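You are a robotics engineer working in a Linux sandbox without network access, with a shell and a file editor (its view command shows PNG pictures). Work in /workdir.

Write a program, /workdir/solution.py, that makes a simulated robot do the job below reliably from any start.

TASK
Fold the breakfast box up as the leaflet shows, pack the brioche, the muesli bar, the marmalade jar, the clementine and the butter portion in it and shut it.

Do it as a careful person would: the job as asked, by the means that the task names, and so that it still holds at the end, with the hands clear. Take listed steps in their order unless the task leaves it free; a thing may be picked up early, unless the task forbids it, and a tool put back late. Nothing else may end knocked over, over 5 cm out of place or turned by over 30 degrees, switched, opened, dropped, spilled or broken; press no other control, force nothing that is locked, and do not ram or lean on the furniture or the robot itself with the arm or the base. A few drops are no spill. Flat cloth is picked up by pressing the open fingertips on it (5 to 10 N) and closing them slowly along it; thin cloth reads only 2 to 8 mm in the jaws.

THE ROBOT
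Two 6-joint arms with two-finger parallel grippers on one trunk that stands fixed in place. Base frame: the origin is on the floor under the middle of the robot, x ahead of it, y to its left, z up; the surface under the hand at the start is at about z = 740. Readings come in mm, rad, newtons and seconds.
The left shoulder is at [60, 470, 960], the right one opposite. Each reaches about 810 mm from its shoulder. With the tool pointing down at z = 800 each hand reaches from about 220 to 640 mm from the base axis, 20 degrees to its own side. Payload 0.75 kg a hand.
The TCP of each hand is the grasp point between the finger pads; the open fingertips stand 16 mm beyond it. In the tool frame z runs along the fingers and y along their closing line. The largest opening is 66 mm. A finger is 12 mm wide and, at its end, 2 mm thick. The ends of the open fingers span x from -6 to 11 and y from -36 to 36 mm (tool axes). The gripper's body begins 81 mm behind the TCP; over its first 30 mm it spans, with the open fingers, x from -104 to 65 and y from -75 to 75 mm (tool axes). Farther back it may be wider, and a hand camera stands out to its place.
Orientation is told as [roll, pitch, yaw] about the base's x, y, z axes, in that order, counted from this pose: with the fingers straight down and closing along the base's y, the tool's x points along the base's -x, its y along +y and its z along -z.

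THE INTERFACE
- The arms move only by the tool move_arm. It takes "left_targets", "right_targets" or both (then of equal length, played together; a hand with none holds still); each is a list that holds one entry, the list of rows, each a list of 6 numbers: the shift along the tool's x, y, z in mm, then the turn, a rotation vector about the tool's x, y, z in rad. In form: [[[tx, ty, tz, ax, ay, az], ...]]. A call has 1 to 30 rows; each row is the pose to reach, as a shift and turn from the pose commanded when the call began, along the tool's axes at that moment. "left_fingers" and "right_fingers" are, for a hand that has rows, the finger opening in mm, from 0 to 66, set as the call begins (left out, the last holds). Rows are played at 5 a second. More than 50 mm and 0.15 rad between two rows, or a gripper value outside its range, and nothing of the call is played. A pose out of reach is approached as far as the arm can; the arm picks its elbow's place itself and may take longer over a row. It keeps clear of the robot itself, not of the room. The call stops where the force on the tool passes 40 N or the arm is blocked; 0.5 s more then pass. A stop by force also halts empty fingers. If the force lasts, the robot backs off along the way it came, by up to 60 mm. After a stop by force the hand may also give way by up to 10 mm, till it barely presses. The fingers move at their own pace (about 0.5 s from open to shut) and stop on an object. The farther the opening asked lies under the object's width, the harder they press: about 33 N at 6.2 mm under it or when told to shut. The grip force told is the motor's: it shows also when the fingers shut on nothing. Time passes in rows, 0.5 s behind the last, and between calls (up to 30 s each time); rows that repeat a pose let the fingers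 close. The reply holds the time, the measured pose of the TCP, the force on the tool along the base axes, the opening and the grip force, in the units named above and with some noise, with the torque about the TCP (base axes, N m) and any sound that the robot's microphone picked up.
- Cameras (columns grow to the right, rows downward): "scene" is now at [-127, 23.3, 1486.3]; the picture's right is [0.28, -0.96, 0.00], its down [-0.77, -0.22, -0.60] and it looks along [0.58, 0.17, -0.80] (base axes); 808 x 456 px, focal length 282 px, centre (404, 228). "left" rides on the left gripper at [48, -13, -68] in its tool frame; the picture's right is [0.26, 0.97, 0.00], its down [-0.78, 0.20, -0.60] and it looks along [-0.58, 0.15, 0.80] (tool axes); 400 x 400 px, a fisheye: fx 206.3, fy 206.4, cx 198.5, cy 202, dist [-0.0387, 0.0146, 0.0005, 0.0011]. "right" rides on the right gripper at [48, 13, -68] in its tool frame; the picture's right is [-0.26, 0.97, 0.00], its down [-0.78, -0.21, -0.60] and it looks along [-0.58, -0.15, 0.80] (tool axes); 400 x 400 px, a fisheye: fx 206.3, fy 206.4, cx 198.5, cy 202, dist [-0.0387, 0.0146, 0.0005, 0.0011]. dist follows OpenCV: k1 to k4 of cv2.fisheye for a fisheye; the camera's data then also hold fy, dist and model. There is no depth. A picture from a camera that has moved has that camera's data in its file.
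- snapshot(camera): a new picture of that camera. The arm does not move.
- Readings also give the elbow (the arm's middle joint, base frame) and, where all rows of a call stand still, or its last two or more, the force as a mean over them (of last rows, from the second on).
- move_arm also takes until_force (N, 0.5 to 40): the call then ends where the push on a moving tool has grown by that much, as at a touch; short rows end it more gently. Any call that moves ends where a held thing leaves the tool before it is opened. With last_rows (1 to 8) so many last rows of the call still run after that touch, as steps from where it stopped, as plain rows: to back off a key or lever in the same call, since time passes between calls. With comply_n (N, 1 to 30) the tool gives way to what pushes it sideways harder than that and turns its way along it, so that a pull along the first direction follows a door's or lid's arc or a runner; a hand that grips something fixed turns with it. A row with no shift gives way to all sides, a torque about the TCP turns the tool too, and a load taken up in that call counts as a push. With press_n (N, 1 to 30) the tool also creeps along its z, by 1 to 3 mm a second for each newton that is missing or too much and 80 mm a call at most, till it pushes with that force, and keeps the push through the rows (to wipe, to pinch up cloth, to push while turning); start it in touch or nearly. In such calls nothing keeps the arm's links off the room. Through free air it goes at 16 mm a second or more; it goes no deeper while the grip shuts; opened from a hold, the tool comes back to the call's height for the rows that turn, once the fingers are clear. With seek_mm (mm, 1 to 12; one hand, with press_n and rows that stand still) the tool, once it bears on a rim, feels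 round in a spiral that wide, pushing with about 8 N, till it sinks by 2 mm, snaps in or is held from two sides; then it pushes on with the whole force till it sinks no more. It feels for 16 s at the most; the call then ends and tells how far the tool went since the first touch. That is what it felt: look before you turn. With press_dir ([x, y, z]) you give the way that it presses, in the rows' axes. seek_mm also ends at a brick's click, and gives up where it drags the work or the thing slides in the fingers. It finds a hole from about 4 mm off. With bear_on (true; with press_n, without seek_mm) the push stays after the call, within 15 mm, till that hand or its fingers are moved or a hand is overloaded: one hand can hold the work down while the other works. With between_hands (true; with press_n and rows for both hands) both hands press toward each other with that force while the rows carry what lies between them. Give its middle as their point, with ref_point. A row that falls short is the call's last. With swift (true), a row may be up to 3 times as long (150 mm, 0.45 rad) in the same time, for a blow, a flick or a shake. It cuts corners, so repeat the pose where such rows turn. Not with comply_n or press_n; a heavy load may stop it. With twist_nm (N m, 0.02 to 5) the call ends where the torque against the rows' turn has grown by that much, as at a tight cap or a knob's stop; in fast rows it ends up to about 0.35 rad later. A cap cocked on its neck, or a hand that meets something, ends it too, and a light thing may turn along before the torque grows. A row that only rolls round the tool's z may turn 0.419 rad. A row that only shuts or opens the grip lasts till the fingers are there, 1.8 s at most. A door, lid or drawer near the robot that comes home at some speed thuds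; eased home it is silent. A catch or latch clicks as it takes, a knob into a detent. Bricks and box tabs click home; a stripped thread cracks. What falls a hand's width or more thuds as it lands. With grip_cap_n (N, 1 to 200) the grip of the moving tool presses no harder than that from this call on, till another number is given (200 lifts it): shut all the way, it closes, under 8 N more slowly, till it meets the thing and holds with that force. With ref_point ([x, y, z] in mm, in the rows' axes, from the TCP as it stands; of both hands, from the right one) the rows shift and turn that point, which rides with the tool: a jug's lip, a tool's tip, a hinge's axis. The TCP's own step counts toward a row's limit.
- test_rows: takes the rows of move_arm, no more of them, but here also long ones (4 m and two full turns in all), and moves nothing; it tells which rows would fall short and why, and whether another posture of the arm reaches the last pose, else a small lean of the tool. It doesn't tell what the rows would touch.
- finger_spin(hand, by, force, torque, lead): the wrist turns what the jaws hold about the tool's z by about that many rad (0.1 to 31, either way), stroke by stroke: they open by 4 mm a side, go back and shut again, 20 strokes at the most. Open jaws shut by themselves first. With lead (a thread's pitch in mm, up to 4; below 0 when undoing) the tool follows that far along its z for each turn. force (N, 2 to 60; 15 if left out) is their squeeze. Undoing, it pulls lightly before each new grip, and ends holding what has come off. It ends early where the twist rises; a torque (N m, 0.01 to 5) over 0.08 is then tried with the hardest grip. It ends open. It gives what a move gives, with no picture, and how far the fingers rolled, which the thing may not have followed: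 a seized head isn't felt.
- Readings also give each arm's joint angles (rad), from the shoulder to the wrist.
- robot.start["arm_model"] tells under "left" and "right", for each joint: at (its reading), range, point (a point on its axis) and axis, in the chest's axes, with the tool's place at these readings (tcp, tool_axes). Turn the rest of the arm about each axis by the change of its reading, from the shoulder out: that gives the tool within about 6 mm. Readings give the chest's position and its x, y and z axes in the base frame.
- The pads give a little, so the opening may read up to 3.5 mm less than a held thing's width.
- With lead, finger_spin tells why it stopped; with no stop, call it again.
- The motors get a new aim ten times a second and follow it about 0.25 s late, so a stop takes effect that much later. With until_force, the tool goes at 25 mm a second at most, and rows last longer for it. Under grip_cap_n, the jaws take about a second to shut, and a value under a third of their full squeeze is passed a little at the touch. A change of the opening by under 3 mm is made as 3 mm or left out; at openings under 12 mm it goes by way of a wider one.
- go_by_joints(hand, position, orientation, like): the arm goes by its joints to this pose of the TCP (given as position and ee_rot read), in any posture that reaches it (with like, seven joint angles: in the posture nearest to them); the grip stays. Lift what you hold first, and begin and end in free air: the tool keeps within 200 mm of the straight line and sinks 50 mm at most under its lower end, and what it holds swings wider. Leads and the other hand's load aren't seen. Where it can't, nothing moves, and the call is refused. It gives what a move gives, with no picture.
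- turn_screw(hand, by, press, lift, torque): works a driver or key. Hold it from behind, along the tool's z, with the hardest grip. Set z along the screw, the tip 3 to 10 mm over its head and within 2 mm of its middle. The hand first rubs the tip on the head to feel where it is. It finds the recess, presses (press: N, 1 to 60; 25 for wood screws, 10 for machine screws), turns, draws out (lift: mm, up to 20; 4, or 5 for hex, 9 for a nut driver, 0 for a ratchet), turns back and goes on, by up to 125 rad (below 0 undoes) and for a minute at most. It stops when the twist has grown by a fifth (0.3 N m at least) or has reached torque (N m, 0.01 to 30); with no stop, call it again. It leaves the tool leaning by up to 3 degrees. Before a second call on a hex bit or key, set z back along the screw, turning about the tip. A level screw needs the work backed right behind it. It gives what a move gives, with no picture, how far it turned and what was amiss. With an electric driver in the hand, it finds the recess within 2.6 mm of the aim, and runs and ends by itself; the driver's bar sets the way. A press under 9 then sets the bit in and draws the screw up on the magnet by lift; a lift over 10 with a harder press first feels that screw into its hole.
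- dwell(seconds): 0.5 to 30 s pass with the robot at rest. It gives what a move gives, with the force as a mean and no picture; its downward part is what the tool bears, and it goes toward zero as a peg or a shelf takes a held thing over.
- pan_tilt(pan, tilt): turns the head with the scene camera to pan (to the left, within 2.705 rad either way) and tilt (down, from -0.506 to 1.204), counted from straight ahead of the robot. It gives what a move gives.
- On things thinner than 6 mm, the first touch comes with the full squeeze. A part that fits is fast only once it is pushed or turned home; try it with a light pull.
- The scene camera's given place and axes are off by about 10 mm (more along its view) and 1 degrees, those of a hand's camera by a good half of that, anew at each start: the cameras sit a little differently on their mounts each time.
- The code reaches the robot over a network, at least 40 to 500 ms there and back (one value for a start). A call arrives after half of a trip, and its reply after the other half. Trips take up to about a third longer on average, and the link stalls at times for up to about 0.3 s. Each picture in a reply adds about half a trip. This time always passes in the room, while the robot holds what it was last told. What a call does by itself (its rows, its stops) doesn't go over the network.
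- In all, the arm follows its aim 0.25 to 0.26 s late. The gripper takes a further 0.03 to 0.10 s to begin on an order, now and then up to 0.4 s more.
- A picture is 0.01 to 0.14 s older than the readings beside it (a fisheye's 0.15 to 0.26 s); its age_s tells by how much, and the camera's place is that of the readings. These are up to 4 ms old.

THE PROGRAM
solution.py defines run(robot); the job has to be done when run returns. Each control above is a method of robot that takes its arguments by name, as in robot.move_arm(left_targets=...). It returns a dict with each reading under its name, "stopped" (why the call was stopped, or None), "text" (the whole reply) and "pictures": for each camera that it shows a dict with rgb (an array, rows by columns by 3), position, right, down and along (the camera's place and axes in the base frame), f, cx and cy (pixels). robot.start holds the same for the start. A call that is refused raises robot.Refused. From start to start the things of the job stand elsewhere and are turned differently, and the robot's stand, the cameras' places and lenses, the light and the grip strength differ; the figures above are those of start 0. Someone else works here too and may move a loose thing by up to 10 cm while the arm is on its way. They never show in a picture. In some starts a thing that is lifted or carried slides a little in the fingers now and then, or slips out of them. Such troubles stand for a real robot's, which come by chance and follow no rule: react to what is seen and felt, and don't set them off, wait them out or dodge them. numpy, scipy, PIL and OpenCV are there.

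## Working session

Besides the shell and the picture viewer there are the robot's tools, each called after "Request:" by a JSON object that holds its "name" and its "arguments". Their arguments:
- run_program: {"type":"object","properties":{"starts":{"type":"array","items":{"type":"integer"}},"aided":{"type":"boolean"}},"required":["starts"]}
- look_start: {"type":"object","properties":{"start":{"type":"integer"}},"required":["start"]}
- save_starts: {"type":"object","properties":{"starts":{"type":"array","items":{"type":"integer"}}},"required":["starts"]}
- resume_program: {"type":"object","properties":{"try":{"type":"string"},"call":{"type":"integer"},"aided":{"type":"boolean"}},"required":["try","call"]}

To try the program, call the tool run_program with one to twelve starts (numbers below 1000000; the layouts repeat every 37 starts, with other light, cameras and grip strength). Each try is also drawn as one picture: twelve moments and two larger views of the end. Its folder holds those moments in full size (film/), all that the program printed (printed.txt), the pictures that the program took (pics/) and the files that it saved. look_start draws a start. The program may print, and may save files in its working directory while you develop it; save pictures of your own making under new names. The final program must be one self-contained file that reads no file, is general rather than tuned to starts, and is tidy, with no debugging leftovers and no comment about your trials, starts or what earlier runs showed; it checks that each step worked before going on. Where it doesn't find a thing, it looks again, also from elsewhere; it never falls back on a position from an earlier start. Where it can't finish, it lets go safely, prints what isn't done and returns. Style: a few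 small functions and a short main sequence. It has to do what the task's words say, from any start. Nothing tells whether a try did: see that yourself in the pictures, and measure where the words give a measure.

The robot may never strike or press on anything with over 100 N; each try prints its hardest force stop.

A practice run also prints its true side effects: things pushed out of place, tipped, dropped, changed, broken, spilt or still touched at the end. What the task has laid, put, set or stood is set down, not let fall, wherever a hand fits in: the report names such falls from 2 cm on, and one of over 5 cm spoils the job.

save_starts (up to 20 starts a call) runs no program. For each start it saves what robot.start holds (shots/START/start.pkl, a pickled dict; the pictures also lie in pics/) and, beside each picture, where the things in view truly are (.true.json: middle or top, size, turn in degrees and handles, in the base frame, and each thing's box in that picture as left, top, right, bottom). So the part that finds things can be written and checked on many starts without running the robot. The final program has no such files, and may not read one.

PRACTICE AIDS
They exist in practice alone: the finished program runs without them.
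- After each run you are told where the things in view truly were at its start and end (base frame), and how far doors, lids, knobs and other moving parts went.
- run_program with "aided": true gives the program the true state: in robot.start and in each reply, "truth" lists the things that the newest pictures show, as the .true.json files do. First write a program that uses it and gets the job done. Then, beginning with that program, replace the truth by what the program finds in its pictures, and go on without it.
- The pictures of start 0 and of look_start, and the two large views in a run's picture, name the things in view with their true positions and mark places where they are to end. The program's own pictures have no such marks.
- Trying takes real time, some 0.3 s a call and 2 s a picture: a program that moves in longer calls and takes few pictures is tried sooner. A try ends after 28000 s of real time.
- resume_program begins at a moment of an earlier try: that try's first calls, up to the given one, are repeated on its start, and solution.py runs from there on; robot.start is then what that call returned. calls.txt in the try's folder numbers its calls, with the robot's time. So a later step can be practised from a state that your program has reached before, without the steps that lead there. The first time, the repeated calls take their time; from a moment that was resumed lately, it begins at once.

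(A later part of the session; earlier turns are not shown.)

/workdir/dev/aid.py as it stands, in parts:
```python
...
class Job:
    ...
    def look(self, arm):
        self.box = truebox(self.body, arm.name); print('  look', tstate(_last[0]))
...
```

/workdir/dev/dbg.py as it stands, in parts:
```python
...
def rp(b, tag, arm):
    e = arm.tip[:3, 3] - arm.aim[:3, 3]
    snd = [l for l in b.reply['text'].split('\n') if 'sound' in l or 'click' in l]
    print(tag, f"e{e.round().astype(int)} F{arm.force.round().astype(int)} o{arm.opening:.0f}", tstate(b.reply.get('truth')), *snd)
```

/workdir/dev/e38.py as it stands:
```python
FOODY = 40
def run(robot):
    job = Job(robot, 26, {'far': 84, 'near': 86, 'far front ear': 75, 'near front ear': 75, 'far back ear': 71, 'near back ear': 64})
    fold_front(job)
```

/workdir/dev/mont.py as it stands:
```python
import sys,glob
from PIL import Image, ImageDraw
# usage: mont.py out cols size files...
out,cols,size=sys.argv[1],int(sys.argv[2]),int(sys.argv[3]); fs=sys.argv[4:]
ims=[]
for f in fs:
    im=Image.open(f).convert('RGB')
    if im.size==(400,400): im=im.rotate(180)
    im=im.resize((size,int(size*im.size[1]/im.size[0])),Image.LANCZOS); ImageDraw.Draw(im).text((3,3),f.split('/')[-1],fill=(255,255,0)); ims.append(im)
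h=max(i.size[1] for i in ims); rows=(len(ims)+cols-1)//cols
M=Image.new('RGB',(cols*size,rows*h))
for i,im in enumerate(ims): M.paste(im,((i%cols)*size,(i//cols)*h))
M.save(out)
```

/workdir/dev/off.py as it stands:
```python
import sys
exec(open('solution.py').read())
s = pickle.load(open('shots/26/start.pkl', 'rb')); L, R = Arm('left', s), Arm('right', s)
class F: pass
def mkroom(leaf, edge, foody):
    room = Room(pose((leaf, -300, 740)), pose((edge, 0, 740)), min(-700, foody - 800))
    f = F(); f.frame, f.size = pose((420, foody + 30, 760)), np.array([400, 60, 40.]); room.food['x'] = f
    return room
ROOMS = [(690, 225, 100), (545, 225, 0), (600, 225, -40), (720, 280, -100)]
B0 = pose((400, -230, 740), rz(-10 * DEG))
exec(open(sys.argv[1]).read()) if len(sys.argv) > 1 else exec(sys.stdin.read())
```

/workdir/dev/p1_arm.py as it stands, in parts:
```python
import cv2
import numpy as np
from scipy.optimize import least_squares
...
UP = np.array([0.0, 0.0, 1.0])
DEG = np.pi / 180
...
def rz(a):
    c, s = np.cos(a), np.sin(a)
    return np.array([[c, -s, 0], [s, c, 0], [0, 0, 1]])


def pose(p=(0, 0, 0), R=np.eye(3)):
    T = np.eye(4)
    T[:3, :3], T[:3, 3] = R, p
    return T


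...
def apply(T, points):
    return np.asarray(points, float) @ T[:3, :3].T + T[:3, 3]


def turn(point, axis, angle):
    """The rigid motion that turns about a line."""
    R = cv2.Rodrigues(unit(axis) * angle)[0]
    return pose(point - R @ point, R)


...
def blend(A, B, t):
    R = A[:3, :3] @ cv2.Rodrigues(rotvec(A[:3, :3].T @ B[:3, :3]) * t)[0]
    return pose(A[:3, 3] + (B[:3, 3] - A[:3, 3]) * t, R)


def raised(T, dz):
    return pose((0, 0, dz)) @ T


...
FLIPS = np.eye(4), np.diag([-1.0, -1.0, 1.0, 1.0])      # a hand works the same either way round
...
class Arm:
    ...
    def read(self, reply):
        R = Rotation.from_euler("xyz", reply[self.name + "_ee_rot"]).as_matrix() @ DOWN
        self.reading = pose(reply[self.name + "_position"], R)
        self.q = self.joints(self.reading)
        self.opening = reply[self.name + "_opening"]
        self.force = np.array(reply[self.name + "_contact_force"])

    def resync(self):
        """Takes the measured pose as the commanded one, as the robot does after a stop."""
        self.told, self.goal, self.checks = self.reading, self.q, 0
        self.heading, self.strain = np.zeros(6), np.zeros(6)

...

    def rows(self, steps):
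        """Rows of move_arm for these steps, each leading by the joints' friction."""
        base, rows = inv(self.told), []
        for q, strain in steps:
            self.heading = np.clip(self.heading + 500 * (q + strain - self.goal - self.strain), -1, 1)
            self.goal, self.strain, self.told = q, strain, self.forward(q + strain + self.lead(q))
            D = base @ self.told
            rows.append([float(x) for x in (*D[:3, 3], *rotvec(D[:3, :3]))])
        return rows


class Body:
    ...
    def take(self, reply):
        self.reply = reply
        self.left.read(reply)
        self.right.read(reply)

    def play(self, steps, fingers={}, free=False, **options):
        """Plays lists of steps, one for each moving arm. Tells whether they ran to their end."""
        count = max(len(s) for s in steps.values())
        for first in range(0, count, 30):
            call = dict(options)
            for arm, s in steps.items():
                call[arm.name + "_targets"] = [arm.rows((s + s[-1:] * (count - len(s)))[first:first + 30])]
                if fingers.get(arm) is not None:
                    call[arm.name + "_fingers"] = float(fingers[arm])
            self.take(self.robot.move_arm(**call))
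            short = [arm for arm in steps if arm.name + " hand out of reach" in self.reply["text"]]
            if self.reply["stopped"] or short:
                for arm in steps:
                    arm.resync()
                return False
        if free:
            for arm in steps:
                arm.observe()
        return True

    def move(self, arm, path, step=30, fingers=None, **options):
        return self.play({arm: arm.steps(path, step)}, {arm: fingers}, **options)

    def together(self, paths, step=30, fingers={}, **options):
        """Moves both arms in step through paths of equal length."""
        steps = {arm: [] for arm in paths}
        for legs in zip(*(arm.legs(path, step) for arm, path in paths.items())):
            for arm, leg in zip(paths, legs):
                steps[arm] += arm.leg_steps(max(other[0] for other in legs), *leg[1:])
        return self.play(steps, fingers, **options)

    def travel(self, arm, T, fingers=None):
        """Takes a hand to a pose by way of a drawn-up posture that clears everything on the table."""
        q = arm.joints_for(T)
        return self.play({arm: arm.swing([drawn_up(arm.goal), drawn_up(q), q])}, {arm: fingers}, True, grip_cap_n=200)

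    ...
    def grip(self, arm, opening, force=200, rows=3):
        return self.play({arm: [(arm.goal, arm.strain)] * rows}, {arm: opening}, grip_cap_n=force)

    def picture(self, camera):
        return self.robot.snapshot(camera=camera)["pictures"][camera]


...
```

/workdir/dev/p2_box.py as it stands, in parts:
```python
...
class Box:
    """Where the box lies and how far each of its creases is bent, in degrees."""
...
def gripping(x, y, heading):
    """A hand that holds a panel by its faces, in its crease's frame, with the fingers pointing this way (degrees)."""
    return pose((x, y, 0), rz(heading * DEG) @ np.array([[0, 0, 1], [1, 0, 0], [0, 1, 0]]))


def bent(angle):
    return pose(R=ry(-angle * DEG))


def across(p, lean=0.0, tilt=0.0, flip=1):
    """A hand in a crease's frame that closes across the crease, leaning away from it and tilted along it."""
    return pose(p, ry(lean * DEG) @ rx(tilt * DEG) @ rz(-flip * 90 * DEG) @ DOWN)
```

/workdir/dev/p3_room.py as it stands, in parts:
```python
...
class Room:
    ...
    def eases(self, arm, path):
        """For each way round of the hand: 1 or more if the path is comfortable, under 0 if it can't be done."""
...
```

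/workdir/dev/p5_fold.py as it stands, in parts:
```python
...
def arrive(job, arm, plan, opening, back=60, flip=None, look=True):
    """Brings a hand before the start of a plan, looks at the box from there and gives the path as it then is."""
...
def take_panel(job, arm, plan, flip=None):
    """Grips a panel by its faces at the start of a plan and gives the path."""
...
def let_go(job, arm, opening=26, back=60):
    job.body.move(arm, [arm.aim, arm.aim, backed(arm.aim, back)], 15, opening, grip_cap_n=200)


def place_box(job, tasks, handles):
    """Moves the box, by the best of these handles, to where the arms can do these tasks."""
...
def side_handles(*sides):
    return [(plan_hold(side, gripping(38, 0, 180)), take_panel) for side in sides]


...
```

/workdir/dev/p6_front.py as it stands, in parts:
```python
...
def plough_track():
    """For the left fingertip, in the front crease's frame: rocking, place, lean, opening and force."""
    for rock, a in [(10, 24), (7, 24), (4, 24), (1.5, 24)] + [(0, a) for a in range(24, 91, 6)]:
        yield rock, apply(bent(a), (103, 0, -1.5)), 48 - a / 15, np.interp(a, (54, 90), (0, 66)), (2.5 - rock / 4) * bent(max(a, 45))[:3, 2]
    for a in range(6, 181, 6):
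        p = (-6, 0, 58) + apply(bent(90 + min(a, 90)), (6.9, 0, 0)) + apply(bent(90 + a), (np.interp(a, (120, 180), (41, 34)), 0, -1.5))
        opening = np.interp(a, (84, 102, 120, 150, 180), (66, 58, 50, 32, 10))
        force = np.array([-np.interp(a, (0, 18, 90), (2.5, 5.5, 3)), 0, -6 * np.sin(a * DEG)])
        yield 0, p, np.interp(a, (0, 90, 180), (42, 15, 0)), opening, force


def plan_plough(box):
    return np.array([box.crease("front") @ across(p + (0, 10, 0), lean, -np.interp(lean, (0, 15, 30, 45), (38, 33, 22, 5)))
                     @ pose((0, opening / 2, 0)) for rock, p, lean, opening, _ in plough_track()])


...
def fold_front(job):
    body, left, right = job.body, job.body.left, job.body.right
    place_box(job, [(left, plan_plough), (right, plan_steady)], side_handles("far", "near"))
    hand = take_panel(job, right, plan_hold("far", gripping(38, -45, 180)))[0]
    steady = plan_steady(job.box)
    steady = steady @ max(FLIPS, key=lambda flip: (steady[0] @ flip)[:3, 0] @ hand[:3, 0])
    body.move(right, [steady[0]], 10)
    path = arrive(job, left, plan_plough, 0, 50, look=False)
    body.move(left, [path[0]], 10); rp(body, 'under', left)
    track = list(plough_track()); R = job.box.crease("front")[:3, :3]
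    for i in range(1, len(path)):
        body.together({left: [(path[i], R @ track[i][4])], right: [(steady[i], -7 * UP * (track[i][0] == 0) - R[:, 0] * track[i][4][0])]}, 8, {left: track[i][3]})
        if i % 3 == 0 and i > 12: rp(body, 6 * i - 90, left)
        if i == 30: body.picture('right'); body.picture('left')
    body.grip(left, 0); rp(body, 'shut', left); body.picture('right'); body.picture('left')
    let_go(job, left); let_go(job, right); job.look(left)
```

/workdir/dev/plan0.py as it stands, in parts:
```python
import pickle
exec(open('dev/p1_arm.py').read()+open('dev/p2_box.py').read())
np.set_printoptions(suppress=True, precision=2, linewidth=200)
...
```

Request:
{"name": "resume_program", "arguments": {"try": "054_start26", "call": 168, "aided": true}}

```text
start 26: the program ran to its end; ended at 553 s after 68 calls; force stops 0; side effects: bb box inner is still touched; picture: runs/058_start26/film.png
truly, at the start (base frame, mm): breakfast box middle [423.0, -117.0, 741.0], turned 168.0 degrees; brioche middle [413.0, 219.0, 757.0], turned -7.0 degrees; breakfast box inside top [422.0, -119.0, 743.0], turned 168.0 degrees; muesli bar middle [411.0, 337.0, 749.0], turned 127.0 degrees; marmalade jar middle [664.0, 177.0, 760.0], turned 74.0 degrees; clementine middle [554.0, 393.0, 759.0], turned 70.0 degrees; butter portion middle [271.0, 197.0, 748.0], turned 11.0 degrees; breakfast box right side middle [295.0, -90.0, 741.0], turned to 0.0 degrees (shut 90.0, open 0.0); breakfast box right front ear middle [320.0, 30.0, 741.0], turned to -0.0 degrees (shut 90.0, open 0.0); breakfast box right back ear middle [270.0, -210.0, 741.0], turned to 0.0 degrees (shut 90.0, open 0.0); breakfast box front wall middle [449.0, 6.0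, 741.0], turned to -0.0 degrees (shut 90.0, open 0.0); breakfast box wall top middle [455.0, 38.0, 741.0], turned to -0.0 degrees (shut 90.0, open 0.0); breakfast box back wall middle [397.0, -240.0, 741.0], turned to -0.0 degrees (shut 90.0, open 0.0); breakfast box inner wall middle [462.0, 69.0, 741.0], turned to -0.0 degrees (shut 90.0, open 0.0); breakfast box right lid wing middle [254.0, -337.0, 741.0], turned to 0.0 degrees (shut 90.0, open 0.0); breakfast box left side middle [551.0, -144.0, 741.0], turned to 0.0 degrees (shut 90.0, open 0.0)
truly, at the end (base frame, mm): breakfast box middle [361.0, -209.0, 742.0], turned 170.0 degrees; brioche middle [413.0, 219.0, 757.0], turned -7.0 degrees; breakfast box inside top [361.0, -210.0, 743.0], turned 170.0 degrees; muesli bar middle [411.0, 337.0, 749.0], turned 127.0 degrees; marmalade jar middle [664.0, 177.0, 760.0], turned 74.0 degrees; clementine middle [554.0, 393.0, 759.0], turned 70.0 degrees; butter portion middle [271.0, 197.0, 748.0], turned 11.0 degrees; breakfast box inner wall middle [381.0, -97.0, 825.0], turned to 34.9 degrees (shut 90.0, open 0.0); breakfast box front wall middle [380.0, -100.0, 767.0], turned to 61.1 degrees (shut 90.0, open 0.0); breakfast box right front ear middle [302.0, -100.0, 775.0], turned to 83.3 degrees (shut 90.0, open 0.0); breakfast box left side middle [463.0, -226.0, 771.0], turned to 86.4 degrees (shut 90.0, open 0.0); breakfast box left back ear middle [418.0, -323.0, 772.0], turned to 70.9 degrees (shut 90.0, open 0.0); breakfast box left front ear middle [451.0, -128.0, 772.0], turned to 86.0 degrees (shut 90.0, open 0.0); breakfast box right side middle [257.0, -190.0, 770.0], turned to 81.4 degrees (shut 90.0, open 0.0); breakfast box back wall middle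 [340.0, -333.0, 741.0], turned to -0.0 degrees (shut 90.0, open 0.0); breakfast box right back ear middle [265.0, -299.0, 774.0], turned to 64.3 degrees (shut 90.0, open 0.0)
truly, parts that move: breakfast box right side turns from 90 (shut) to 0 (open) degrees: 0 at the start, 0 to 86.7 on the way, 81.4 at the end; breakfast box right front ear turns from 90 (shut) to 0 (open) degrees: -0 at the start, -0 to 96.7 on the way, 83.3 at the end; breakfast box right back ear turns from 90 (shut) to 0 (open) degrees: 0 at the start, 0 to 64.3 on the way, 64.3 at the end; breakfast box front wall turns from 90 (shut) to 0 (open) degrees: -0 at the start, -0 to 90.5 on the way, 61.1 at the end; breakfast box wall top turns from 90 (shut) to 0 (open) degrees: -0 at the start, -0 to 42.7 on the way, 19.8 at the end; breakfast box back wall turns from 90 (shut) to 0 (open) degrees: -0 at the start, -0.4 to 2.5 on the way, -0 at the end; breakfast box inner wall turns from 90 (shut) to 0 (open) degrees: -0 at the start, -0 to 70.1 on the way, 34.9 at the end; breakfast box right lid wing turns from 90 (shut) to 0 (open) degrees: 0 at the start, 0 to 0.2 on the way, 0.2 at the end
frame [ 380. -200.] -21 foot 0.6 [0.6, 2.9, 3.3] 1s
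  look box[424, -272, 742] 19 t0 far=84 farBE=71 farFE=75 nearFE=75 nearBE=64 near=87 
  look box[379, -203, 742] -20 t0 
frame [ 379. -203.] -20 foot 0.7 [0.5, 2.9, 3.3] 1s
  look box[379, -203, 742] -20 t0 
under e[ 6  5 -2] F[-6  8  4] o0 box[382, -210, 783] -22 t17 far=54 
0 e[-2 -3  0] F[-3  5  2] o66 box[372, -202, 744] -18 t1 inner=6 top=6 far=92 front=87 farFE=90 nearFE=89 near=79 
18 e[-6 -4 -2] F[ 9 -6 -2] o65 box[369, -202, 744] -14 t1 inner=13 top=20 front=90 nearFE=93 
36 e[-5 -2 -3] F[1 3 4] o66 box[369, -204, 743] -14 t1 top=36 nearFE=95 
54 e[-2 -1 -4] F[-5 12  6] o66 box[370, -205, 743] -14 t1 top=42 inner=25 
72 e[-1 -1 -5] F[-4 13  7] o66 box[369, -206, 743] -15 t1 top=41 inner=50 near=81 
90 e[-2 -3 -5] F[-3 12  6] o66 box[367, -206, 742] -16 t0 top=37 inner=69 
  !! stopped in row 1 (left hand): the held thing left the tool; the commanded pose is now the measured one
108 e[0 0 0] F[0 1 2] o53 box[370, -209, 742] -17 t0 front=71 inner=55 top=27 nearFE=86 near=82 
126 e[-1  1 -1] F[-6 18  8] o54 box[371, -208, 741] -16 t0 inner=62 top=25 
144 e[-2 -4  4] F[-4 14  8] o54 box[371, -208, 741] -16 t0 inner=64 front=73 
162 e[-3 -6  6] F[-2  9  5] o53 box[371, -207, 742] -16 t0 inner=65 top=27 
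180 e[-3 -8  6] F[-1 10  4] o53 box[371, -207, 742] -16 t0 inner=68 
shut e[-3 -8  6] F[-3 12  5] o53 box[371, -207, 742] -16 t0 
  !! stopped in row 6 (left hand): the held thing left the tool; the commanded pose is now the measured one
  look box[361, -209, 742] -10 t0 inner=35 top=20 front=61 nearFE=83 far=86 farFE=86
```

```bash
cd /workdir; python - <<'EOF'
s=open('dev/p6_front.py').read()
old=s[s.index("    for a in range(6, 181"):s.index("def plan_plough")]
new='''    for a in range(6, 127, 6):
        p = (-3, 0, 58) + apply(bent(90 + a / 2), (6.9, 0, 0)) + apply(bent(90 + a), (np.interp(a, (90, 126), (37, 44)), 0, -1.5))
        force = np.array([-np.interp(a, (0, 18, 90), (2.5, 5, 3)), 0, -5 * np.sin(min(a, 90) * DEG)])
        yield 0, p, np.interp(a, (0, 90, 126), (42, 18, 4)), 46, force


'''
s=s.replace(old,new).replace("(54, 90), (0, 66)","(66, 90), (0, 46)")
s=s.replace("body.grip(left, 0)","""body.move(left, [(blend(path[-1], pose(R @ (17, 0, -8)) @ path[-1], t), R @ (-3, 0, -4)) for t in np.linspace(0, 1, 6)], fingers=0, grip_cap_n=20); rp(body, 'closing', left)
    body.grip(left, 0)""")
open('dev/p6_front.py','w').write(s)
EOF
./mk dev/e38.py
```

```text
(no output)
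```

Request:
{"name": "resume_program", "arguments": {"try": "054_start26", "call": 168, "aided": true}}

```text
start 26: the program ran to its end; ended at 543 s after 60 calls; force stops 0; side effects: bb box inner is still touched; picture: runs/059_start26/film.png
truly, at the start (base frame, mm): breakfast box middle [423.0, -117.0, 741.0], turned 168.0 degrees; brioche middle [413.0, 219.0, 757.0], turned -7.0 degrees; breakfast box inside top [422.0, -119.0, 743.0], turned 168.0 degrees; muesli bar middle [411.0, 337.0, 749.0], turned 127.0 degrees; marmalade jar middle [664.0, 177.0, 760.0], turned 74.0 degrees; clementine middle [554.0, 393.0, 759.0], turned 70.0 degrees; butter portion middle [271.0, 197.0, 748.0], turned 11.0 degrees; breakfast box right side middle [295.0, -90.0, 741.0], turned to 0.0 degrees (shut 90.0, open 0.0); breakfast box right front ear middle [320.0, 30.0, 741.0], turned to -0.0 degrees (shut 90.0, open 0.0); breakfast box right back ear middle [270.0, -210.0, 741.0], turned to 0.0 degrees (shut 90.0, open 0.0); breakfast box front wall middle [449.0, 6.0, 741.0], turned to -0.0 degrees (shut 90.0, open 0.0); breakfast box wall top middle [455.0, 38.0, 741.0], turned to -0.0 degrees (shut 90.0, open 0.0); breakfast box back wall middle [397.0, -240.0, 741.0], turned to -0.0 degrees (shut 90.0, open 0.0); breakfast box inner wall middle [462.0, 69.0, 741.0], turned to -0.0 degrees (shut 90.0, open 0.0); breakfast box right lid wing middle [254.0, -337.0, 741.0], turned to 0.0 degrees (shut 90.0, open 0.0); breakfast box left side middle [551.0, -144.0, 741.0], turned to 0.0 degrees (shut 90.0, open 0.0)
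truly, at the end (base frame, mm): breakfast box middle [374.0, -198.0, 741.0], turned 163.0 degrees; brioche middle [413.0, 219.0, 757.0], turned -7.0 degrees; breakfast box inside top [373.0, -200.0, 743.0], turned 163.0 degrees; marmalade jar middle [664.0, 177.0, 760.0], turned 74.0 degrees; clementine middle [554.0, 393.0, 759.0], turned 70.0 degrees; butter portion middle [271.0, 197.0, 748.0], turned 11.0 degrees; breakfast box inner wall middle [402.0, -105.0, 810.0], turned to 71.7 degrees (shut 90.0, open 0.0); breakfast box wall top middle [409.0, -79.0, 796.0], turned to 24.2 degrees (shut 90.0, open 0.0); breakfast box right front ear middle [330.0, -86.0, 772.0], turned to 86.3 degrees (shut 90.0, open 0.0); breakfast box front wall middle [406.0, -92.0, 767.0], turned to 62.3 degrees (shut 90.0, open 0.0); breakfast box left back ear middle [416.0, -318.0, 772.0], turned to 70.9 degrees (shut 90.0, open 0.0); breakfast box left side middle [472.0, -228.0, 771.0], turned to 86.4 degrees (shut 90.0, open 0.0); breakfast box left front ear middle [472.0, -128.0, 772.0], turned to 86.2 degrees (shut 90.0, open 0.0); breakfast box right side middle [275.0, -168.0, 771.0], turned to 86.7 degrees (shut 90.0, open 0.0); breakfast box back wall middle [337.0, -318.0, 742.0], turned to 0.0 degrees (shut 90.0, open 0.0); breakfast box right back ear middle [269.0, -277.0, 772.0], turned to 64.3 degrees (shut 90.0, open 0.0)
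truly, parts that move: breakfast box right side turns from 90 (shut) to 0 (open) degrees: 0 at the start, 0 to 86.7 on the way, 86.7 at the end; breakfast box right front ear turns from 90 (shut) to 0 (open) degrees: -0 at the start, -0 to 96.7 on the way, 86.3 at the end; breakfast box right back ear turns from 90 (shut) to 0 (open) degrees: 0 at the start, 0 to 64.3 on the way, 64.3 at the end; breakfast box front wall turns from 90 (shut) to 0 (open) degrees: -0 at the start, -0 to 90.5 on the way, 62.3 at the end; breakfast box wall top turns from 90 (shut) to 0 (open) degrees: -0 at the start, -0 to 42.8 on the way, 24.2 at the end; breakfast box back wall turns from 90 (shut) to 0 (open) degrees: -0 at the start, -0.8 to 2.2 on the way, 0 at the end; breakfast box inner wall turns from 90 (shut) to 0 (open) degrees: -0 at the start, -0 to 116.4 on the way, 71.7 at the end; breakfast box right lid wing turns from 90 (shut) to 0 (open) degrees: 0 at the start, 0 to 0.2 on the way, 0.2 at the end
frame [ 380. -200.] -21 foot 0.6 [0.6, 2.9, 3.3] 0s
  look box[424, -272, 742] 19 t0 far=84 farBE=71 farFE=75 nearFE=75 nearBE=64 near=87 
  look box[380, -204, 742] -20 t0 
frame [ 380. -204.] -20 foot 0.7 [0.5, 2.9, 3.3] 0s
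  look box[380, -204, 742] -20 t0 
under e[ 7  5 -1] F[-6  8  2] o0 box[383, -211, 783] -22 t17 far=54 
0 e[-2 -1  0] F[-7 10  2] o46 box[373, -203, 744] -17 t2 inner=6 top=7 far=92 front=86 farFE=90 nearFE=89 near=79 
18 e[-2 -2  0] F[11 -6 -1] o46 box[372, -203, 744] -15 t2 inner=11 top=14 front=90 nearFE=92 back=2 
36 e[ 0  0 -1] F[ 7 -4  1] o46 box[372, -206, 743] -15 t1 top=27 nearFE=94 
54 e[ 1 -1 -2] F[-6 13  6] o46 box[371, -207, 743] -15 t1 top=42 inner=15 nearFE=97 back=-0 
72 e[ 1  0 -2] F[-4 12  7] o46 box[371, -208, 743] -15 t0 inner=37 
90 e[ 2 -1  1] F[-4 12  8] o46 box[371, -209, 742] -15 t0 inner=52 near=81 
108 e[ 0 -3  0] F[-3 13  8] o47 box[371, -208, 742] -15 t0 inner=73 top=40 nearFE=94 
  !! stopped in row 1 (left hand): the held thing left the tool; the commanded pose is now the measured one
126 e[-2 -4  4] F[-4 14  5] o46 box[371, -207, 741] -16 t0 inner=88 top=38 near=84 
closing e[-5 -9 11] F[ 5 -7  0] o26 box[372, -206, 741] -15 t0 inner=109 nearFE=90 
shut e[-4 -7 10] F[2 1 0] o20 box[372, -206, 741] -15 t0 top=41 inner=115 near=86 
  look box[374, -198, 741] -17 t0 inner=72 top=24 nearFE=86 front=62 far=86 farFE=86
```

```bash
cd /workdir; python - <<'EOF'
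s=open('dev/p1_arm.py').read()
old=s[s.index("        count = max(len(s) for s in steps.values())"):s.index("        if free:\n")]
new='''        count = max(len(s) for s in steps.values())
        steps = {arm: s + s[-1:] * (count - len(s)) for arm, s in steps.items()}
        while any(steps.values()):
            call = dict(options)
            for arm in steps:
                call[arm.name + "_targets"] = [arm.rows(steps[arm][:30])]
                if fingers.get(arm) is not None:
                    call[arm.name + "_fingers"] = float(fingers[arm])
            self.take(self.robot.move_arm(**call))
            if not self.reply["stopped"] and "out of reach" not in self.reply["text"]:
                steps = {arm: s[30:] for arm, s in steps.items()}
                continue
            for arm in steps:
                arm.resync()
            slip = re.search(r"row (\\d+).*left the tool", self.reply["text"])
            if not slip:
                return False
            steps = {arm: arm.rejoining(s[int(slip[1]) - 1:]) for arm, s in steps.items()}
'''
s=s.replace(old,new).replace("import cv2\n","import re\n\nimport cv2\n")
s=s.replace('''    def rows(self, steps):''','''    def rejoining(self, steps):
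        """These steps, after a stop has put the arm off them."""
        return [tuple(s) for s in np.linspace((self.goal, self.strain), steps[0], 4)[1:-1]] + steps

    def rows(self, steps):''')
open('dev/p1_arm.py','w').write(s)
EOF
cat > dev/p6_front.py <<'EOF'


# ---------------------------------------------------------------- the front wall

def rocked(box, angle):
    """The box with its front lifted, while the end of its lid stays on the table."""
    return Box(box.frame @ turn(np.array([0, -388, 0]), (1, 0, 0), angle * DEG), box.angles)


def ploughing(box, angle):
    """The left hand and its force where one fingertip has turned the inner wall this far from flat."""
    over = max(0, angle - 90)
    if over:
        reach = np.interp(over, (90, 126), (37, 44))
        p = (-3, 0, 58) + apply(bent(90 + over / 2), (6.9, 0, 0)) + apply(bent(angle), (reach, 0, -1.5))
        force = (-np.interp(over, (0, 18, 90), (2.5, 5, 3)), 0, -5 * np.sin(min(over, 90) * DEG))
    else:
        p, force = apply(bent(angle), (103, 0, -1.5)), 2.5 * bent(max(angle, 45))[:3, 2]
    lean = np.interp(angle, (24, 90, 180, 216), (46, 42, 18, 4))
    hand = across(p + (0, 10, 0), lean, -np.interp(lean, (0, 15, 30, 45), (38, 33, 22, 5)))
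    crease = box.crease("front")
    return crease @ hand @ pose((0, 23 * (angle > 80), 0)), crease[:3, :3] @ force


def plan_plough(box):
    return np.array([ploughing(box, angle)[0] for angle in range(24, 217, 6)])


def steadying(box, rock, lean):
    """The right hand on the far side, which leans in as a stop for the front wall."""
    return rocked(box, rock).crease("far") @ bent(lean) @ gripping(38, -45, 180)


def plan_steady(box):
    return np.array([steadying(box, *at) for at in ((0, box.angles["far"]), (10, 72), (1, 76), (0, 94), (0, 88))])


def fold_front(job):
    body, left, right = job.body, job.body.left, job.body.right
    place_box(job, [(left, plan_plough), (right, plan_steady)], side_handles("far", "near"))
    steady = take_panel(job, right, plan_steady)
    body.move(right, steady[1:2], 10)
    flip = FLIPS[np.argmax(job.room.eases(left, plan_plough(job.box)))]
    under = arrive(job, left, plan_plough, 0, 50, flip, look=False)[0]
    body.move(left, [under], 10)
    body.move(right, steady[2:3], 6)
    for angles, opening in ((range(24, 79, 6), 0), (range(84, 217, 6), 46)):
        pushes = [(T @ flip, force) for T, force in (ploughing(job.box, a) for a in angles)]
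        holds = [(blend(*steady[3:], np.clip(a / 30 - 4, 0, 1)), -7 * UP - force * (1, 1, 0)) for a, (_, force) in zip(angles, pushes)]
        body.together({left: pushes, right: holds}, 5, {left: opening}); rp(body, 'roll', left)
    R = job.box.crease("front")[:3, :3]
    body.move(left, [(pose(R @ (17, 0, -8) * t) @ pushes[-1][0], R @ (-3, 0, -5)) for t in np.linspace(0, 1, 6)], fingers=0, grip_cap_n=20); rp(body, 'closing', left)
    body.grip(left, 0); rp(body, 'shut', left); body.picture('right'); body.picture('left')
    let_go(job, left); let_go(job, right); job.look(left)
EOF
./mk dev/e38.py
```

```text
(no output)
```

Request:
{"name": "resume_program", "arguments": {"try": "054_start26", "call": 168, "aided": true}}

```text
start 26: the program ran to its end; ended at 521 s after 26 calls; force stops 0; side effects: bb box inner is still touched; picture: runs/060_start26/film.png
truly, at the start (base frame, mm): breakfast box middle [423.0, -117.0, 741.0], turned 168.0 degrees; brioche middle [413.0, 219.0, 757.0], turned -7.0 degrees; breakfast box inside top [422.0, -119.0, 743.0], turned 168.0 degrees; muesli bar middle [411.0, 337.0, 749.0], turned 127.0 degrees; marmalade jar middle [664.0, 177.0, 760.0], turned 74.0 degrees; clementine middle [554.0, 393.0, 759.0], turned 70.0 degrees; butter portion middle [271.0, 197.0, 748.0], turned 11.0 degrees; breakfast box right side middle [295.0, -90.0, 741.0], turned to 0.0 degrees (shut 90.0, open 0.0); breakfast box right front ear middle [320.0, 30.0, 741.0], turned to -0.0 degrees (shut 90.0, open 0.0); breakfast box right back ear middle [270.0, -210.0, 741.0], turned to 0.0 degrees (shut 90.0, open 0.0); breakfast box front wall middle [449.0, 6.0, 741.0], turned to -0.0 degrees (shut 90.0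, open 0.0); breakfast box wall top middle [455.0, 38.0, 741.0], turned to -0.0 degrees (shut 90.0, open 0.0); breakfast box back wall middle [397.0, -240.0, 741.0], turned to -0.0 degrees (shut 90.0, open 0.0); breakfast box inner wall middle [462.0, 69.0, 741.0], turned to -0.0 degrees (shut 90.0, open 0.0); breakfast box right lid wing middle [254.0, -337.0, 741.0], turned to 0.0 degrees (shut 90.0, open 0.0); breakfast box left side middle [551.0, -144.0, 741.0], turned to 0.0 degrees (shut 90.0, open 0.0)
truly, at the end (base frame, mm): breakfast box middle [371.0, -200.0, 741.0], turned 164.0 degrees; brioche middle [413.0, 219.0, 757.0], turned -7.0 degrees; breakfast box inside top [371.0, -202.0, 743.0], turned 164.0 degrees; marmalade jar middle [664.0, 177.0, 760.0], turned 74.0 degrees; clementine middle [554.0, 393.0, 759.0], turned 70.0 degrees; butter portion middle [271.0, 197.0, 748.0], turned 11.0 degrees; breakfast box inner wall middle [397.0, -109.0, 809.0], turned to 75.5 degrees (shut 90.0, open 0.0); breakfast box wall top middle [405.0, -83.0, 797.0], turned to 22.1 degrees (shut 90.0, open 0.0); breakfast box front wall middle [401.0, -95.0, 768.0], turned to 64.2 degrees (shut 90.0, open 0.0); breakfast box right front ear middle [325.0, -88.0, 773.0], turned to 85.9 degrees (shut 90.0, open 0.0); breakfast box left back ear middle [415.0, -320.0, 772.0], turned to 70.9 degrees (shut 90.0, open 0.0); breakfast box left side middle [470.0, -229.0, 771.0], turned to 86.5 degrees (shut 90.0, open 0.0); breakfast box left front ear middle [468.0, -129.0, 772.0], turned to 86.5 degrees (shut 90.0, open 0.0); breakfast box right side middle [271.0, -172.0, 771.0], turned to 85.3 degrees (shut 90.0, open 0.0); breakfast box back wall middle [336.0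, -321.0, 741.0], turned to -0.0 degrees (shut 90.0, open 0.0); breakfast box right back ear middle [267.0, -281.0, 773.0], turned to 64.3 degrees (shut 90.0, open 0.0)
truly, parts that move: breakfast box right side turns from 90 (shut) to 0 (open) degrees: 0 at the start, 0 to 86.7 on the way, 85.3 at the end; breakfast box right front ear turns from 90 (shut) to 0 (open) degrees: -0 at the start, -0 to 92.5 on the way, 85.9 at the end; breakfast box right back ear turns from 90 (shut) to 0 (open) degrees: 0 at the start, 0 to 64.3 on the way, 64.3 at the end; breakfast box front wall turns from 90 (shut) to 0 (open) degrees: -0 at the start, -0 to 90.7 on the way, 64.2 at the end; breakfast box wall top turns from 90 (shut) to 0 (open) degrees: -0 at the start, -0 to 29.5 on the way, 22.1 at the end; breakfast box back wall turns from 90 (shut) to 0 (open) degrees: -0 at the start, -0.3 to 1.6 on the way, -0 at the end; breakfast box inner wall turns from 90 (shut) to 0 (open) degrees: -0 at the start, -0 to 112.6 on the way, 75.5 at the end; breakfast box right lid wing turns from 90 (shut) to 0 (open) degrees: 0 at the start, 0 to 0.2 on the way, 0.2 at the end
frame [ 380. -200.] -21 foot 0.6 [0.6, 3.5, 3.3] 0s
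  look box[424, -272, 742] 19 t0 far=84 farBE=71 farFE=75 nearFE=75 nearBE=64 near=87 
  look box[379, -202, 742] -20 t0 
frame [ 379. -202.] -20 foot 0.6 [0.6, 3.5, 3.3] 0s
  look box[379, -202, 742] -20 t0 
roll e[ 0 -2  0] F[-7 11  1] o0 box[374, -202, 744] -18 t1 inner=6 top=7 far=92 front=72 farFE=89 nearFE=85 near=79 
roll e[ 5 -6 16] F[-3 12 16] o49 box[371, -204, 741] -15 t0 inner=89 top=22 front=91 far=88 farFE=100 nearFE=92 near=81 
closing e[  4 -13  21] F[  8 -15   6] o27 box[371, -205, 741] -15 t0 top=24 inner=108 farFE=90 nearFE=90 near=83 
shut e[  5 -10  21] F[ 4 -6  9] o22 box[371, -205, 741] -15 t0 top=28 inner=111 
  look box[371, -200, 741] -16 t0 inner=76 top=22 front=64 nearFE=86 far=86 farFE=86 near=85
```

```bash
cd /workdir; ls runs/060_start26/pics/*.png; python dev/mont.py view/m.png 2 700 $(ls runs/060_start26/pics/*.png | tail -3 | head -2)
```

```text
runs/060_start26/pics/212_right.png
runs/060_start26/pics/213_scene.png
runs/060_start26/pics/215_right.png
runs/060_start26/pics/220_right.png
runs/060_start26/pics/222_right.png
runs/060_start26/pics/236_right.png
runs/060_start26/pics/237_left.png
runs/060_start26/pics/240_left.png
```

View /workdir/view/m.png

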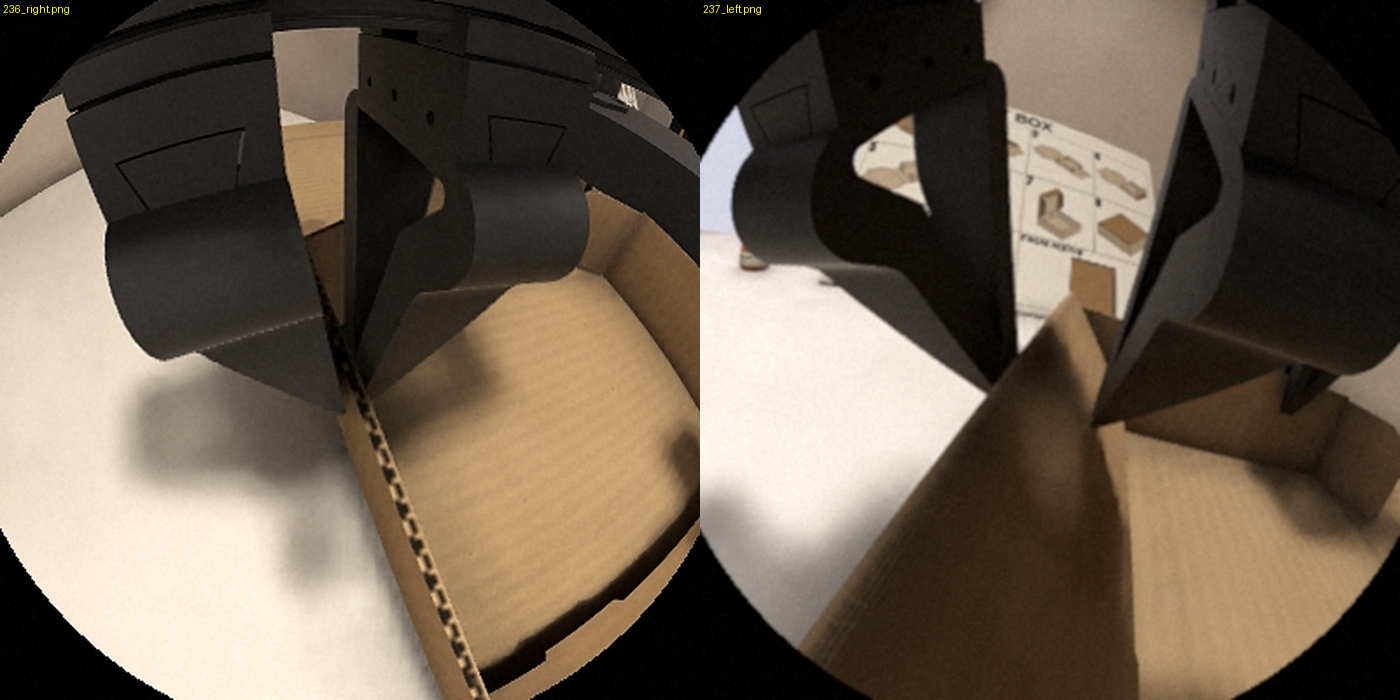

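```bash
cd /workdir; python - <<'EOF'
s=open('dev/p6_front.py').read()
s=s.replace("""        reach = np.interp(over, (90, 126), (37, 44))
""","").replace("(reach, 0, -1.5)","(37, 0, -1.5)")
s=s.replace("force = (-np.interp(over, (0, 18, 90), (2.5, 5, 3)), 0, -5 * np.sin(min(over, 90) * DEG))","force = (-np.interp(over, (0, 18, 90, 126), (2.5, 5, 3, 1)), 0, -np.interp(over, (0, 60, 126), (0, 5, 8)))")
s=s.replace("23 * (angle > 80)","31 * (angle > 80)").replace("217, 6), 46)","217, 6), 62)")
old=s[s.index("    body.move(left, [(pose(R @ (17"):s.index("    body.grip(left, 0); rp")]
new="""    body.move(left, [(pose(R @ (26, 0, -6) * t) @ pushes[-1][0], R @ (-2, 0, -12)) for t in np.linspace(0, 0.1, 9)], fingers=0, grip_cap_n=7); rp(body, 'closing', left)
    body.grip(left, 0, 14); rp(body, 'more', left)
"""
s=s.replace(old,new)
s=s.replace("(range(84, 217, 6), 62)","(range(84, 145, 6), 62), (range(150, 181, 6), 62), (range(186, 217, 6), 62)")
open('dev/p6_front.py','w').write(s)
EOF
./mk dev/e38.py; python dev/off.py <<'EOF'
b=Box(np.eye(4)); print(plan_plough(b)[-8:,:3,3])
EOF
```

```text
[[-10.   81.5  59.6]
 [-10.   81.2  56.3]
 [-10.   81.4  53.4]
 [-10.   81.9  50.5]
 [-10.   82.8  47.6]
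 [-10.   84.   44.9]
 [-10.   85.6  42.3]
 [-10.   87.6  39.9]]
```

Request:
{"name": "resume_program", "arguments": {"try": "054_start26", "call": 168, "aided": true}}

```text
start 26: the program ran to its end; ended at 526 s after 29 calls; force stops 0; side effects: bb box inner is still touched; picture: runs/061_start26/film.png
truly, at the start (base frame, mm): breakfast box middle [423.0, -117.0, 741.0], turned 168.0 degrees; brioche middle [413.0, 219.0, 757.0], turned -7.0 degrees; breakfast box inside top [422.0, -119.0, 743.0], turned 168.0 degrees; muesli bar middle [411.0, 337.0, 749.0], turned 127.0 degrees; marmalade jar middle [664.0, 177.0, 760.0], turned 74.0 degrees; clementine middle [554.0, 393.0, 759.0], turned 70.0 degrees; butter portion middle [271.0, 197.0, 748.0], turned 11.0 degrees; breakfast box right side middle [295.0, -90.0, 741.0], turned to 0.0 degrees (shut 90.0, open 0.0); breakfast box right front ear middle [320.0, 30.0, 741.0], turned to -0.0 degrees (shut 90.0, open 0.0); breakfast box right back ear middle [270.0, -210.0, 741.0], turned to 0.0 degrees (shut 90.0, open 0.0); breakfast box front wall middle [449.0, 6.0, 741.0], turned to -0.0 degrees (shut 90.0, open 0.0); breakfast box wall top middle [455.0, 38.0, 741.0], turned to -0.0 degrees (shut 90.0, open 0.0); breakfast box back wall middle [397.0, -240.0, 741.0], turned to -0.0 degrees (shut 90.0, open 0.0); breakfast box inner wall middle [462.0, 69.0, 741.0], turned to -0.0 degrees (shut 90.0, open 0.0); breakfast box right lid wing middle [254.0, -337.0, 741.0], turned to 0.0 degrees (shut 90.0, open 0.0); breakfast box left side middle [551.0, -144.0, 741.0], turned to 0.0 degrees (shut 90.0, open 0.0)
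truly, at the end (base frame, mm): breakfast box middle [358.0, -200.0, 742.0], turned 176.0 degrees; brioche middle [413.0, 219.0, 757.0], turned -7.0 degrees; breakfast box inside top [358.0, -202.0, 743.0], turned 176.0 degrees; muesli bar middle [411.0, 337.0, 749.0], turned 127.0 degrees; marmalade jar middle [664.0, 177.0, 760.0], turned 74.0 degrees; clementine middle [554.0, 393.0, 759.0], turned 70.0 degrees; butter portion middle [271.0, 197.0, 748.0], turned 11.0 degrees; breakfast box inner wall middle [365.0, -100.0, 811.0], turned to 73.0 degrees (shut 90.0, open 0.0); breakfast box wall top middle [366.0, -74.0, 795.0], turned to 21.7 degrees (shut 90.0, open 0.0); breakfast box right front ear middle [290.0, -100.0, 772.0], turned to 85.6 degrees (shut 90.0, open 0.0); breakfast box front wall middle [365.0, -89.0, 767.0], turned to 59.9 degrees (shut 90.0, open 0.0); breakfast box left side middle [461.0, -207.0, 771.0], turned to 86.3 degrees (shut 90.0, open 0.0); breakfast box left back ear middle [426.0, -308.0, 772.0], turned to 70.9 degrees (shut 90.0, open 0.0); breakfast box left front ear middle [438.0, -110.0, 772.0], turned to 85.7 degrees (shut 90.0, open 0.0); breakfast box right side middle [255.0, -193.0, 771.0], turned to 86.0 degrees (shut 90.0, open 0.0); breakfast box back wall middle [349.0, -326.0, 741.0], turned to -0.0 degrees (shut 90.0, open 0.0)
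truly, parts that move: breakfast box right side turns from 90 (shut) to 0 (open) degrees: 0 at the start, 0 to 86.7 on the way, 86 at the end; breakfast box right front ear turns from 90 (shut) to 0 (open) degrees: -0 at the start, -0 to 96.7 on the way, 85.6 at the end; breakfast box right back ear turns from 90 (shut) to 0 (open) degrees: 0 at the start, 0 to 64.3 on the way, 64.3 at the end; breakfast box front wall turns from 90 (shut) to 0 (open) degrees: -0 at the start, -0 to 90.9 on the way, 59.9 at the end; breakfast box wall top turns from 90 (shut) to 0 (open) degrees: -0 at the start, -0 to 42.8 on the way, 21.7 at the end; breakfast box back wall turns from 90 (shut) to 0 (open) degrees: -0 at the start, -0.2 to 2.5 on the way, -0 at the end; breakfast box inner wall turns from 90 (shut) to 0 (open) degrees: -0 at the start, -0 to 115.1 on the way, 73 at the end; breakfast box right lid wing turns from 90 (shut) to 0 (open) degrees: 0 at the start, 0 to 0.2 on the way, 0.2 at the end
frame [ 365. -200.] -7 foot 0.7 [0.7, 3.2, 3.2] 0s
  look box[424, -272, 742] 19 t0 far=84 farBE=71 farFE=75 nearFE=75 nearBE=64 near=87 
  look box[365, -203, 742] -6 t0 
frame [ 365. -203.] -6 foot 0.8 [0.6, 3.1, 3.1] 0s
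  look box[365, -203, 742] -6 t0 
roll e[2 0 0] F[-5  8  3] o0 box[362, -206, 744] -4 t1 inner=6 top=7 far=92 front=70 farFE=89 nearFE=84 near=79 
roll e[-1  0 -3] F[-5 13  6] o62 box[358, -208, 741] -1 t0 top=43 inner=14 far=89 front=90 farFE=91 nearFE=97 
roll e[ 1 -2  1] F[-4 13 10] o62 box[358, -208, 741] 0 t0 top=32 inner=63 farFE=102 nearFE=95 
roll e[ 0 -6 10] F[-2  7 14] o63 box[358, -208, 741] -1 t0 top=25 inner=91 farFE=90 nearFE=92 near=82 
closing e[-2 -6  4] F[  5 -12   3] o45 box[356, -204, 741] -2 t0 top=29 inner=102 front=89 far=87 nearFE=89 near=83 
more e[-5 -5  3] F[  4 -14   8] o30 box[356, -201, 741] -3 t0 top=31 inner=107 
shut e[-4 -2  3] F[-2  2 11] o23 box[356, -201, 741] -3 t0 top=35 inner=113 near=85 
  look box[358, -200, 742] -4 t0 inner=73 top=22 nearFE=86 front=60 farFE=86
```

```bash
cd /workdir; tail -9 runs/061_start26/calls.txt | tr '\n' ';'; cat > dev/e39.py <<'EOF'
FOODY = 40
def run(robot):
    job = Job(robot, 26, {'far': 87, 'near': 85, 'far front ear': 90, 'near front ear': 90, 'far back ear': 71, 'near back ear': 64})
    b = job.body; L, R = b.left, b.right
    let_go(job, R); job.look(R)
    F = job.box.crease('front')
    def at(x, z, u=62, lean=-25): return F @ across((x, -u, z), lean) @ pose(R=rz(90 * DEG))
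    path = np.array([at(-70, 70), at(-60, 16), at(-8, 12)])
    e = job.room.eases(R, path); print(e); path = path @ FLIPS[np.argmax(e)]
    b.travel(R, path[0], 0); job.look(R)
    b.move(R, [path[1]], 10); job.look(R)
    for t, f in ((0.4, 0), (0.6, 3), (0.8, 5), (1, 8), (1, 14)):
        b.move(R, [(blend(path[1], path[2], t), F[:3, 0] * f)], 5); rp(b, t, R); print(L.opening)
    job.look(R)
    b.move(R, [path[1], path[0]], 10); job.look(R)
    let_go(job, L); job.look(R)
EOF
./mk dev/e39.py
```

```text
189 514.2 s move_arm;190 517.0 s move_arm;191 518.4 s move_arm;192 519.9 s move_arm;193 520.2 s snapshot;194 520.5 s snapshot;195 523.1 s move_arm;196 525.0 s move_arm;197 525.4 s snapshot;
```

Request:
{"name": "resume_program", "arguments": {"try": "061_start26", "call": 192, "aided": true}}

```text
start 26: the program ran to its end; ended at 550 s after 18 calls; force stops 0; side effects: bb box front is still touched; bb box inner is still touched; picture: runs/062_start26/film.png
truly, at the start (base frame, mm): breakfast box middle [423.0, -117.0, 741.0], turned 168.0 degrees; brioche middle [413.0, 219.0, 757.0], turned -7.0 degrees; breakfast box inside top [422.0, -119.0, 743.0], turned 168.0 degrees; muesli bar middle [411.0, 337.0, 749.0], turned 127.0 degrees; marmalade jar middle [664.0, 177.0, 760.0], turned 74.0 degrees; clementine middle [554.0, 393.0, 759.0], turned 70.0 degrees; butter portion middle [271.0, 197.0, 748.0], turned 11.0 degrees; breakfast box right side middle [295.0, -90.0, 741.0], turned to 0.0 degrees (shut 90.0, open 0.0); breakfast box right front ear middle [320.0, 30.0, 741.0], turned to -0.0 degrees (shut 90.0, open 0.0); breakfast box right back ear middle [270.0, -210.0, 741.0], turned to 0.0 degrees (shut 90.0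, open 0.0); breakfast box front wall middle [449.0, 6.0, 741.0], turned to -0.0 degrees (shut 90.0, open 0.0); breakfast box wall top middle [455.0, 38.0, 741.0], turned to -0.0 degrees (shut 90.0, open 0.0); breakfast box back wall middle [397.0, -240.0, 741.0], turned to -0.0 degrees (shut 90.0, open 0.0); breakfast box inner wall middle [462.0, 69.0, 741.0], turned to -0.0 degrees (shut 90.0, open 0.0); breakfast box right lid wing middle [254.0, -337.0, 741.0], turned to 0.0 degrees (shut 90.0, open 0.0); breakfast box left side middle [551.0, -144.0, 741.0], turned to 0.0 degrees (shut 90.0, open 0.0)
truly, at the end (base frame, mm): breakfast box middle [331.0, -186.0, 769.0], turned -178.0 degrees; brioche middle [413.0, 219.0, 757.0], turned -7.0 degrees; breakfast box inside top [331.0, -188.0, 770.0], turned -178.0 degrees; muesli bar middle [411.0, 337.0, 749.0], turned 127.0 degrees; marmalade jar middle [664.0, 177.0, 760.0], turned 74.0 degrees; clementine middle [554.0, 393.0, 759.0], turned 70.0 degrees; butter portion middle [271.0, 197.0, 748.0], turned 11.0 degrees; breakfast box wall top middle [328.0, -98.0, 841.0], turned to 45.3 degrees (shut 90.0, open 0.0); breakfast box inner wall middle [329.0, -114.0, 818.0], turned to 101.4 degrees (shut 90.0, open 0.0); breakfast box front wall middle [328.0, -93.0, 810.0], turned to 87.8 degrees (shut 90.0, open 0.0); breakfast box left side middle [434.0, -186.0, 798.0], turned to 87.9 degrees (shut 90.0, open 0.0); breakfast box left front ear middle [401.0, -95.0, 811.0], turned to 89.4 degrees (shut 90.0, open 0.0); breakfast box left back ear middle [410.0, -289.0, 785.0], turned to 70.9 degrees (shut 90.0, open 0.0); breakfast box right side middle [229.0, -193.0, 798.0], turned to 87.9 degrees (shut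 90.0, open 0.0); breakfast box back wall middle [336.0, -311.0, 754.0], turned to 2.4 degrees (shut 90.0, open 0.0); breakfast box right back ear middle [259.0, -298.0, 785.0], turned to 64.3 degrees (shut 90.0, open 0.0)
truly, parts that move: breakfast box right side turns from 90 (shut) to 0 (open) degrees: 0 at the start, 0 to 87.9 on the way, 87.9 at the end; breakfast box right front ear turns from 90 (shut) to 0 (open) degrees: -0 at the start, -0 to 96.7 on the way, 89.4 at the end; breakfast box right back ear turns from 90 (shut) to 0 (open) degrees: 0 at the start, 0 to 64.3 on the way, 64.3 at the end; breakfast box front wall turns from 90 (shut) to 0 (open) degrees: -0 at the start, -0 to 90.9 on the way, 87.8 at the end; breakfast box wall top turns from 90 (shut) to 0 (open) degrees: -0 at the start, -0 to 59.8 on the way, 45.3 at the end; breakfast box back wall turns from 90 (shut) to 0 (open) degrees: -0 at the start, -1.5 to 2.5 on the way, 2.4 at the end; breakfast box inner wall turns from 90 (shut) to 0 (open) degrees: -0 at the start, -0 to 123 on the way, 101.4 at the end; breakfast box right lid wing turns from 90 (shut) to 0 (open) degrees: 0 at the start, 0 to 0.2 on the way, 0.2 at the end
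  look box[356, -204, 741] -3 t0 top=42 inner=123 front=90 farFE=90 far=87 farBE=71 near=87 nearBE=64 
[2.8 2.8]
  look box[356, -206, 743] -4 t1 top=59 inner=120 nearFE=90 
  look box[356, -206, 743] -4 t1 
0.4 e[ 3 -2 -2] F[-6 -3  0] o0 box[356, -206, 743] -4 t1 
8.3
0.6 e[-1  6 -1] F[-5 -4  3] o0 box[356, -206, 743] -4 t1 
8.3
0.8 e[ 3  1 -3] F[-6 -8  2] o0 box[356, -206, 743] -4 t1 
8.3
1 e[ 7 -3 -2] F[ -4 -13   3] o0 box[366, -202, 742] -1 t0 
8.6
1 e[ 7  0 -1] F[  1 -14  -2] o0 box[370, -201, 742] 0 t0 
9.0
  look box[370, -201, 742] 0 t0 
  look box[368, -202, 742] -1 t0 
  look box[331, -186, 769] 2 t7 top=45 inner=102 front=88 back=2
```

```bash
cd /workdir; sed -n '192,200p' runs/062_start26/calls.txt | tr '\n' ';'; cat > dev/e39.py <<'EOF'
FOODY = 40
def run(robot):
    job = Job(robot, 26, {'far': 87, 'near': 85, 'far front ear': 90, 'near front ear': 90, 'far back ear': 71, 'near back ear': 64})
    b = job.body; L, R = b.left, b.right
    job.look(R)
    F = job.box.crease('front')
    def at(z, u=55): return F @ across((-5, -u, z), -8) @ pose(R=rz(90 * DEG))
    path = np.array([at(100), at(63)])
    e = job.room.eases(R, path); print(e); path = path @ FLIPS[np.argmax(e)]
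    b.move(R, [raised(R.aim, 30), path[0]], 10, 10, free=True); job.look(R)
    for cap in (14, 8):
        b.grip(L, 0, cap, rows=8); rp(b, cap, L); print(L.opening)
    for f in (0, 5, 10, 15, 20):
        b.move(R, [(path[1], -UP * f)] * 4, 5); rp(b, f, R); print(L.opening)
    job.look(R); print(b.reply['text'][-200:])
    b.move(R, [path[0]], 10); job.look(R)
    b.grip(L, 40); job.look(R)
EOF
./mk dev/e39.py
```

```text
192 519.9 s move_arm;193 520.2 s snapshot;194 522.5 s move_arm;195 522.7 s snapshot;196 529.5 s move_arm;197 534.5 s move_arm;198 534.7 s snapshot;199 536.8 s move_arm;200 537.0 s snapshot;
```

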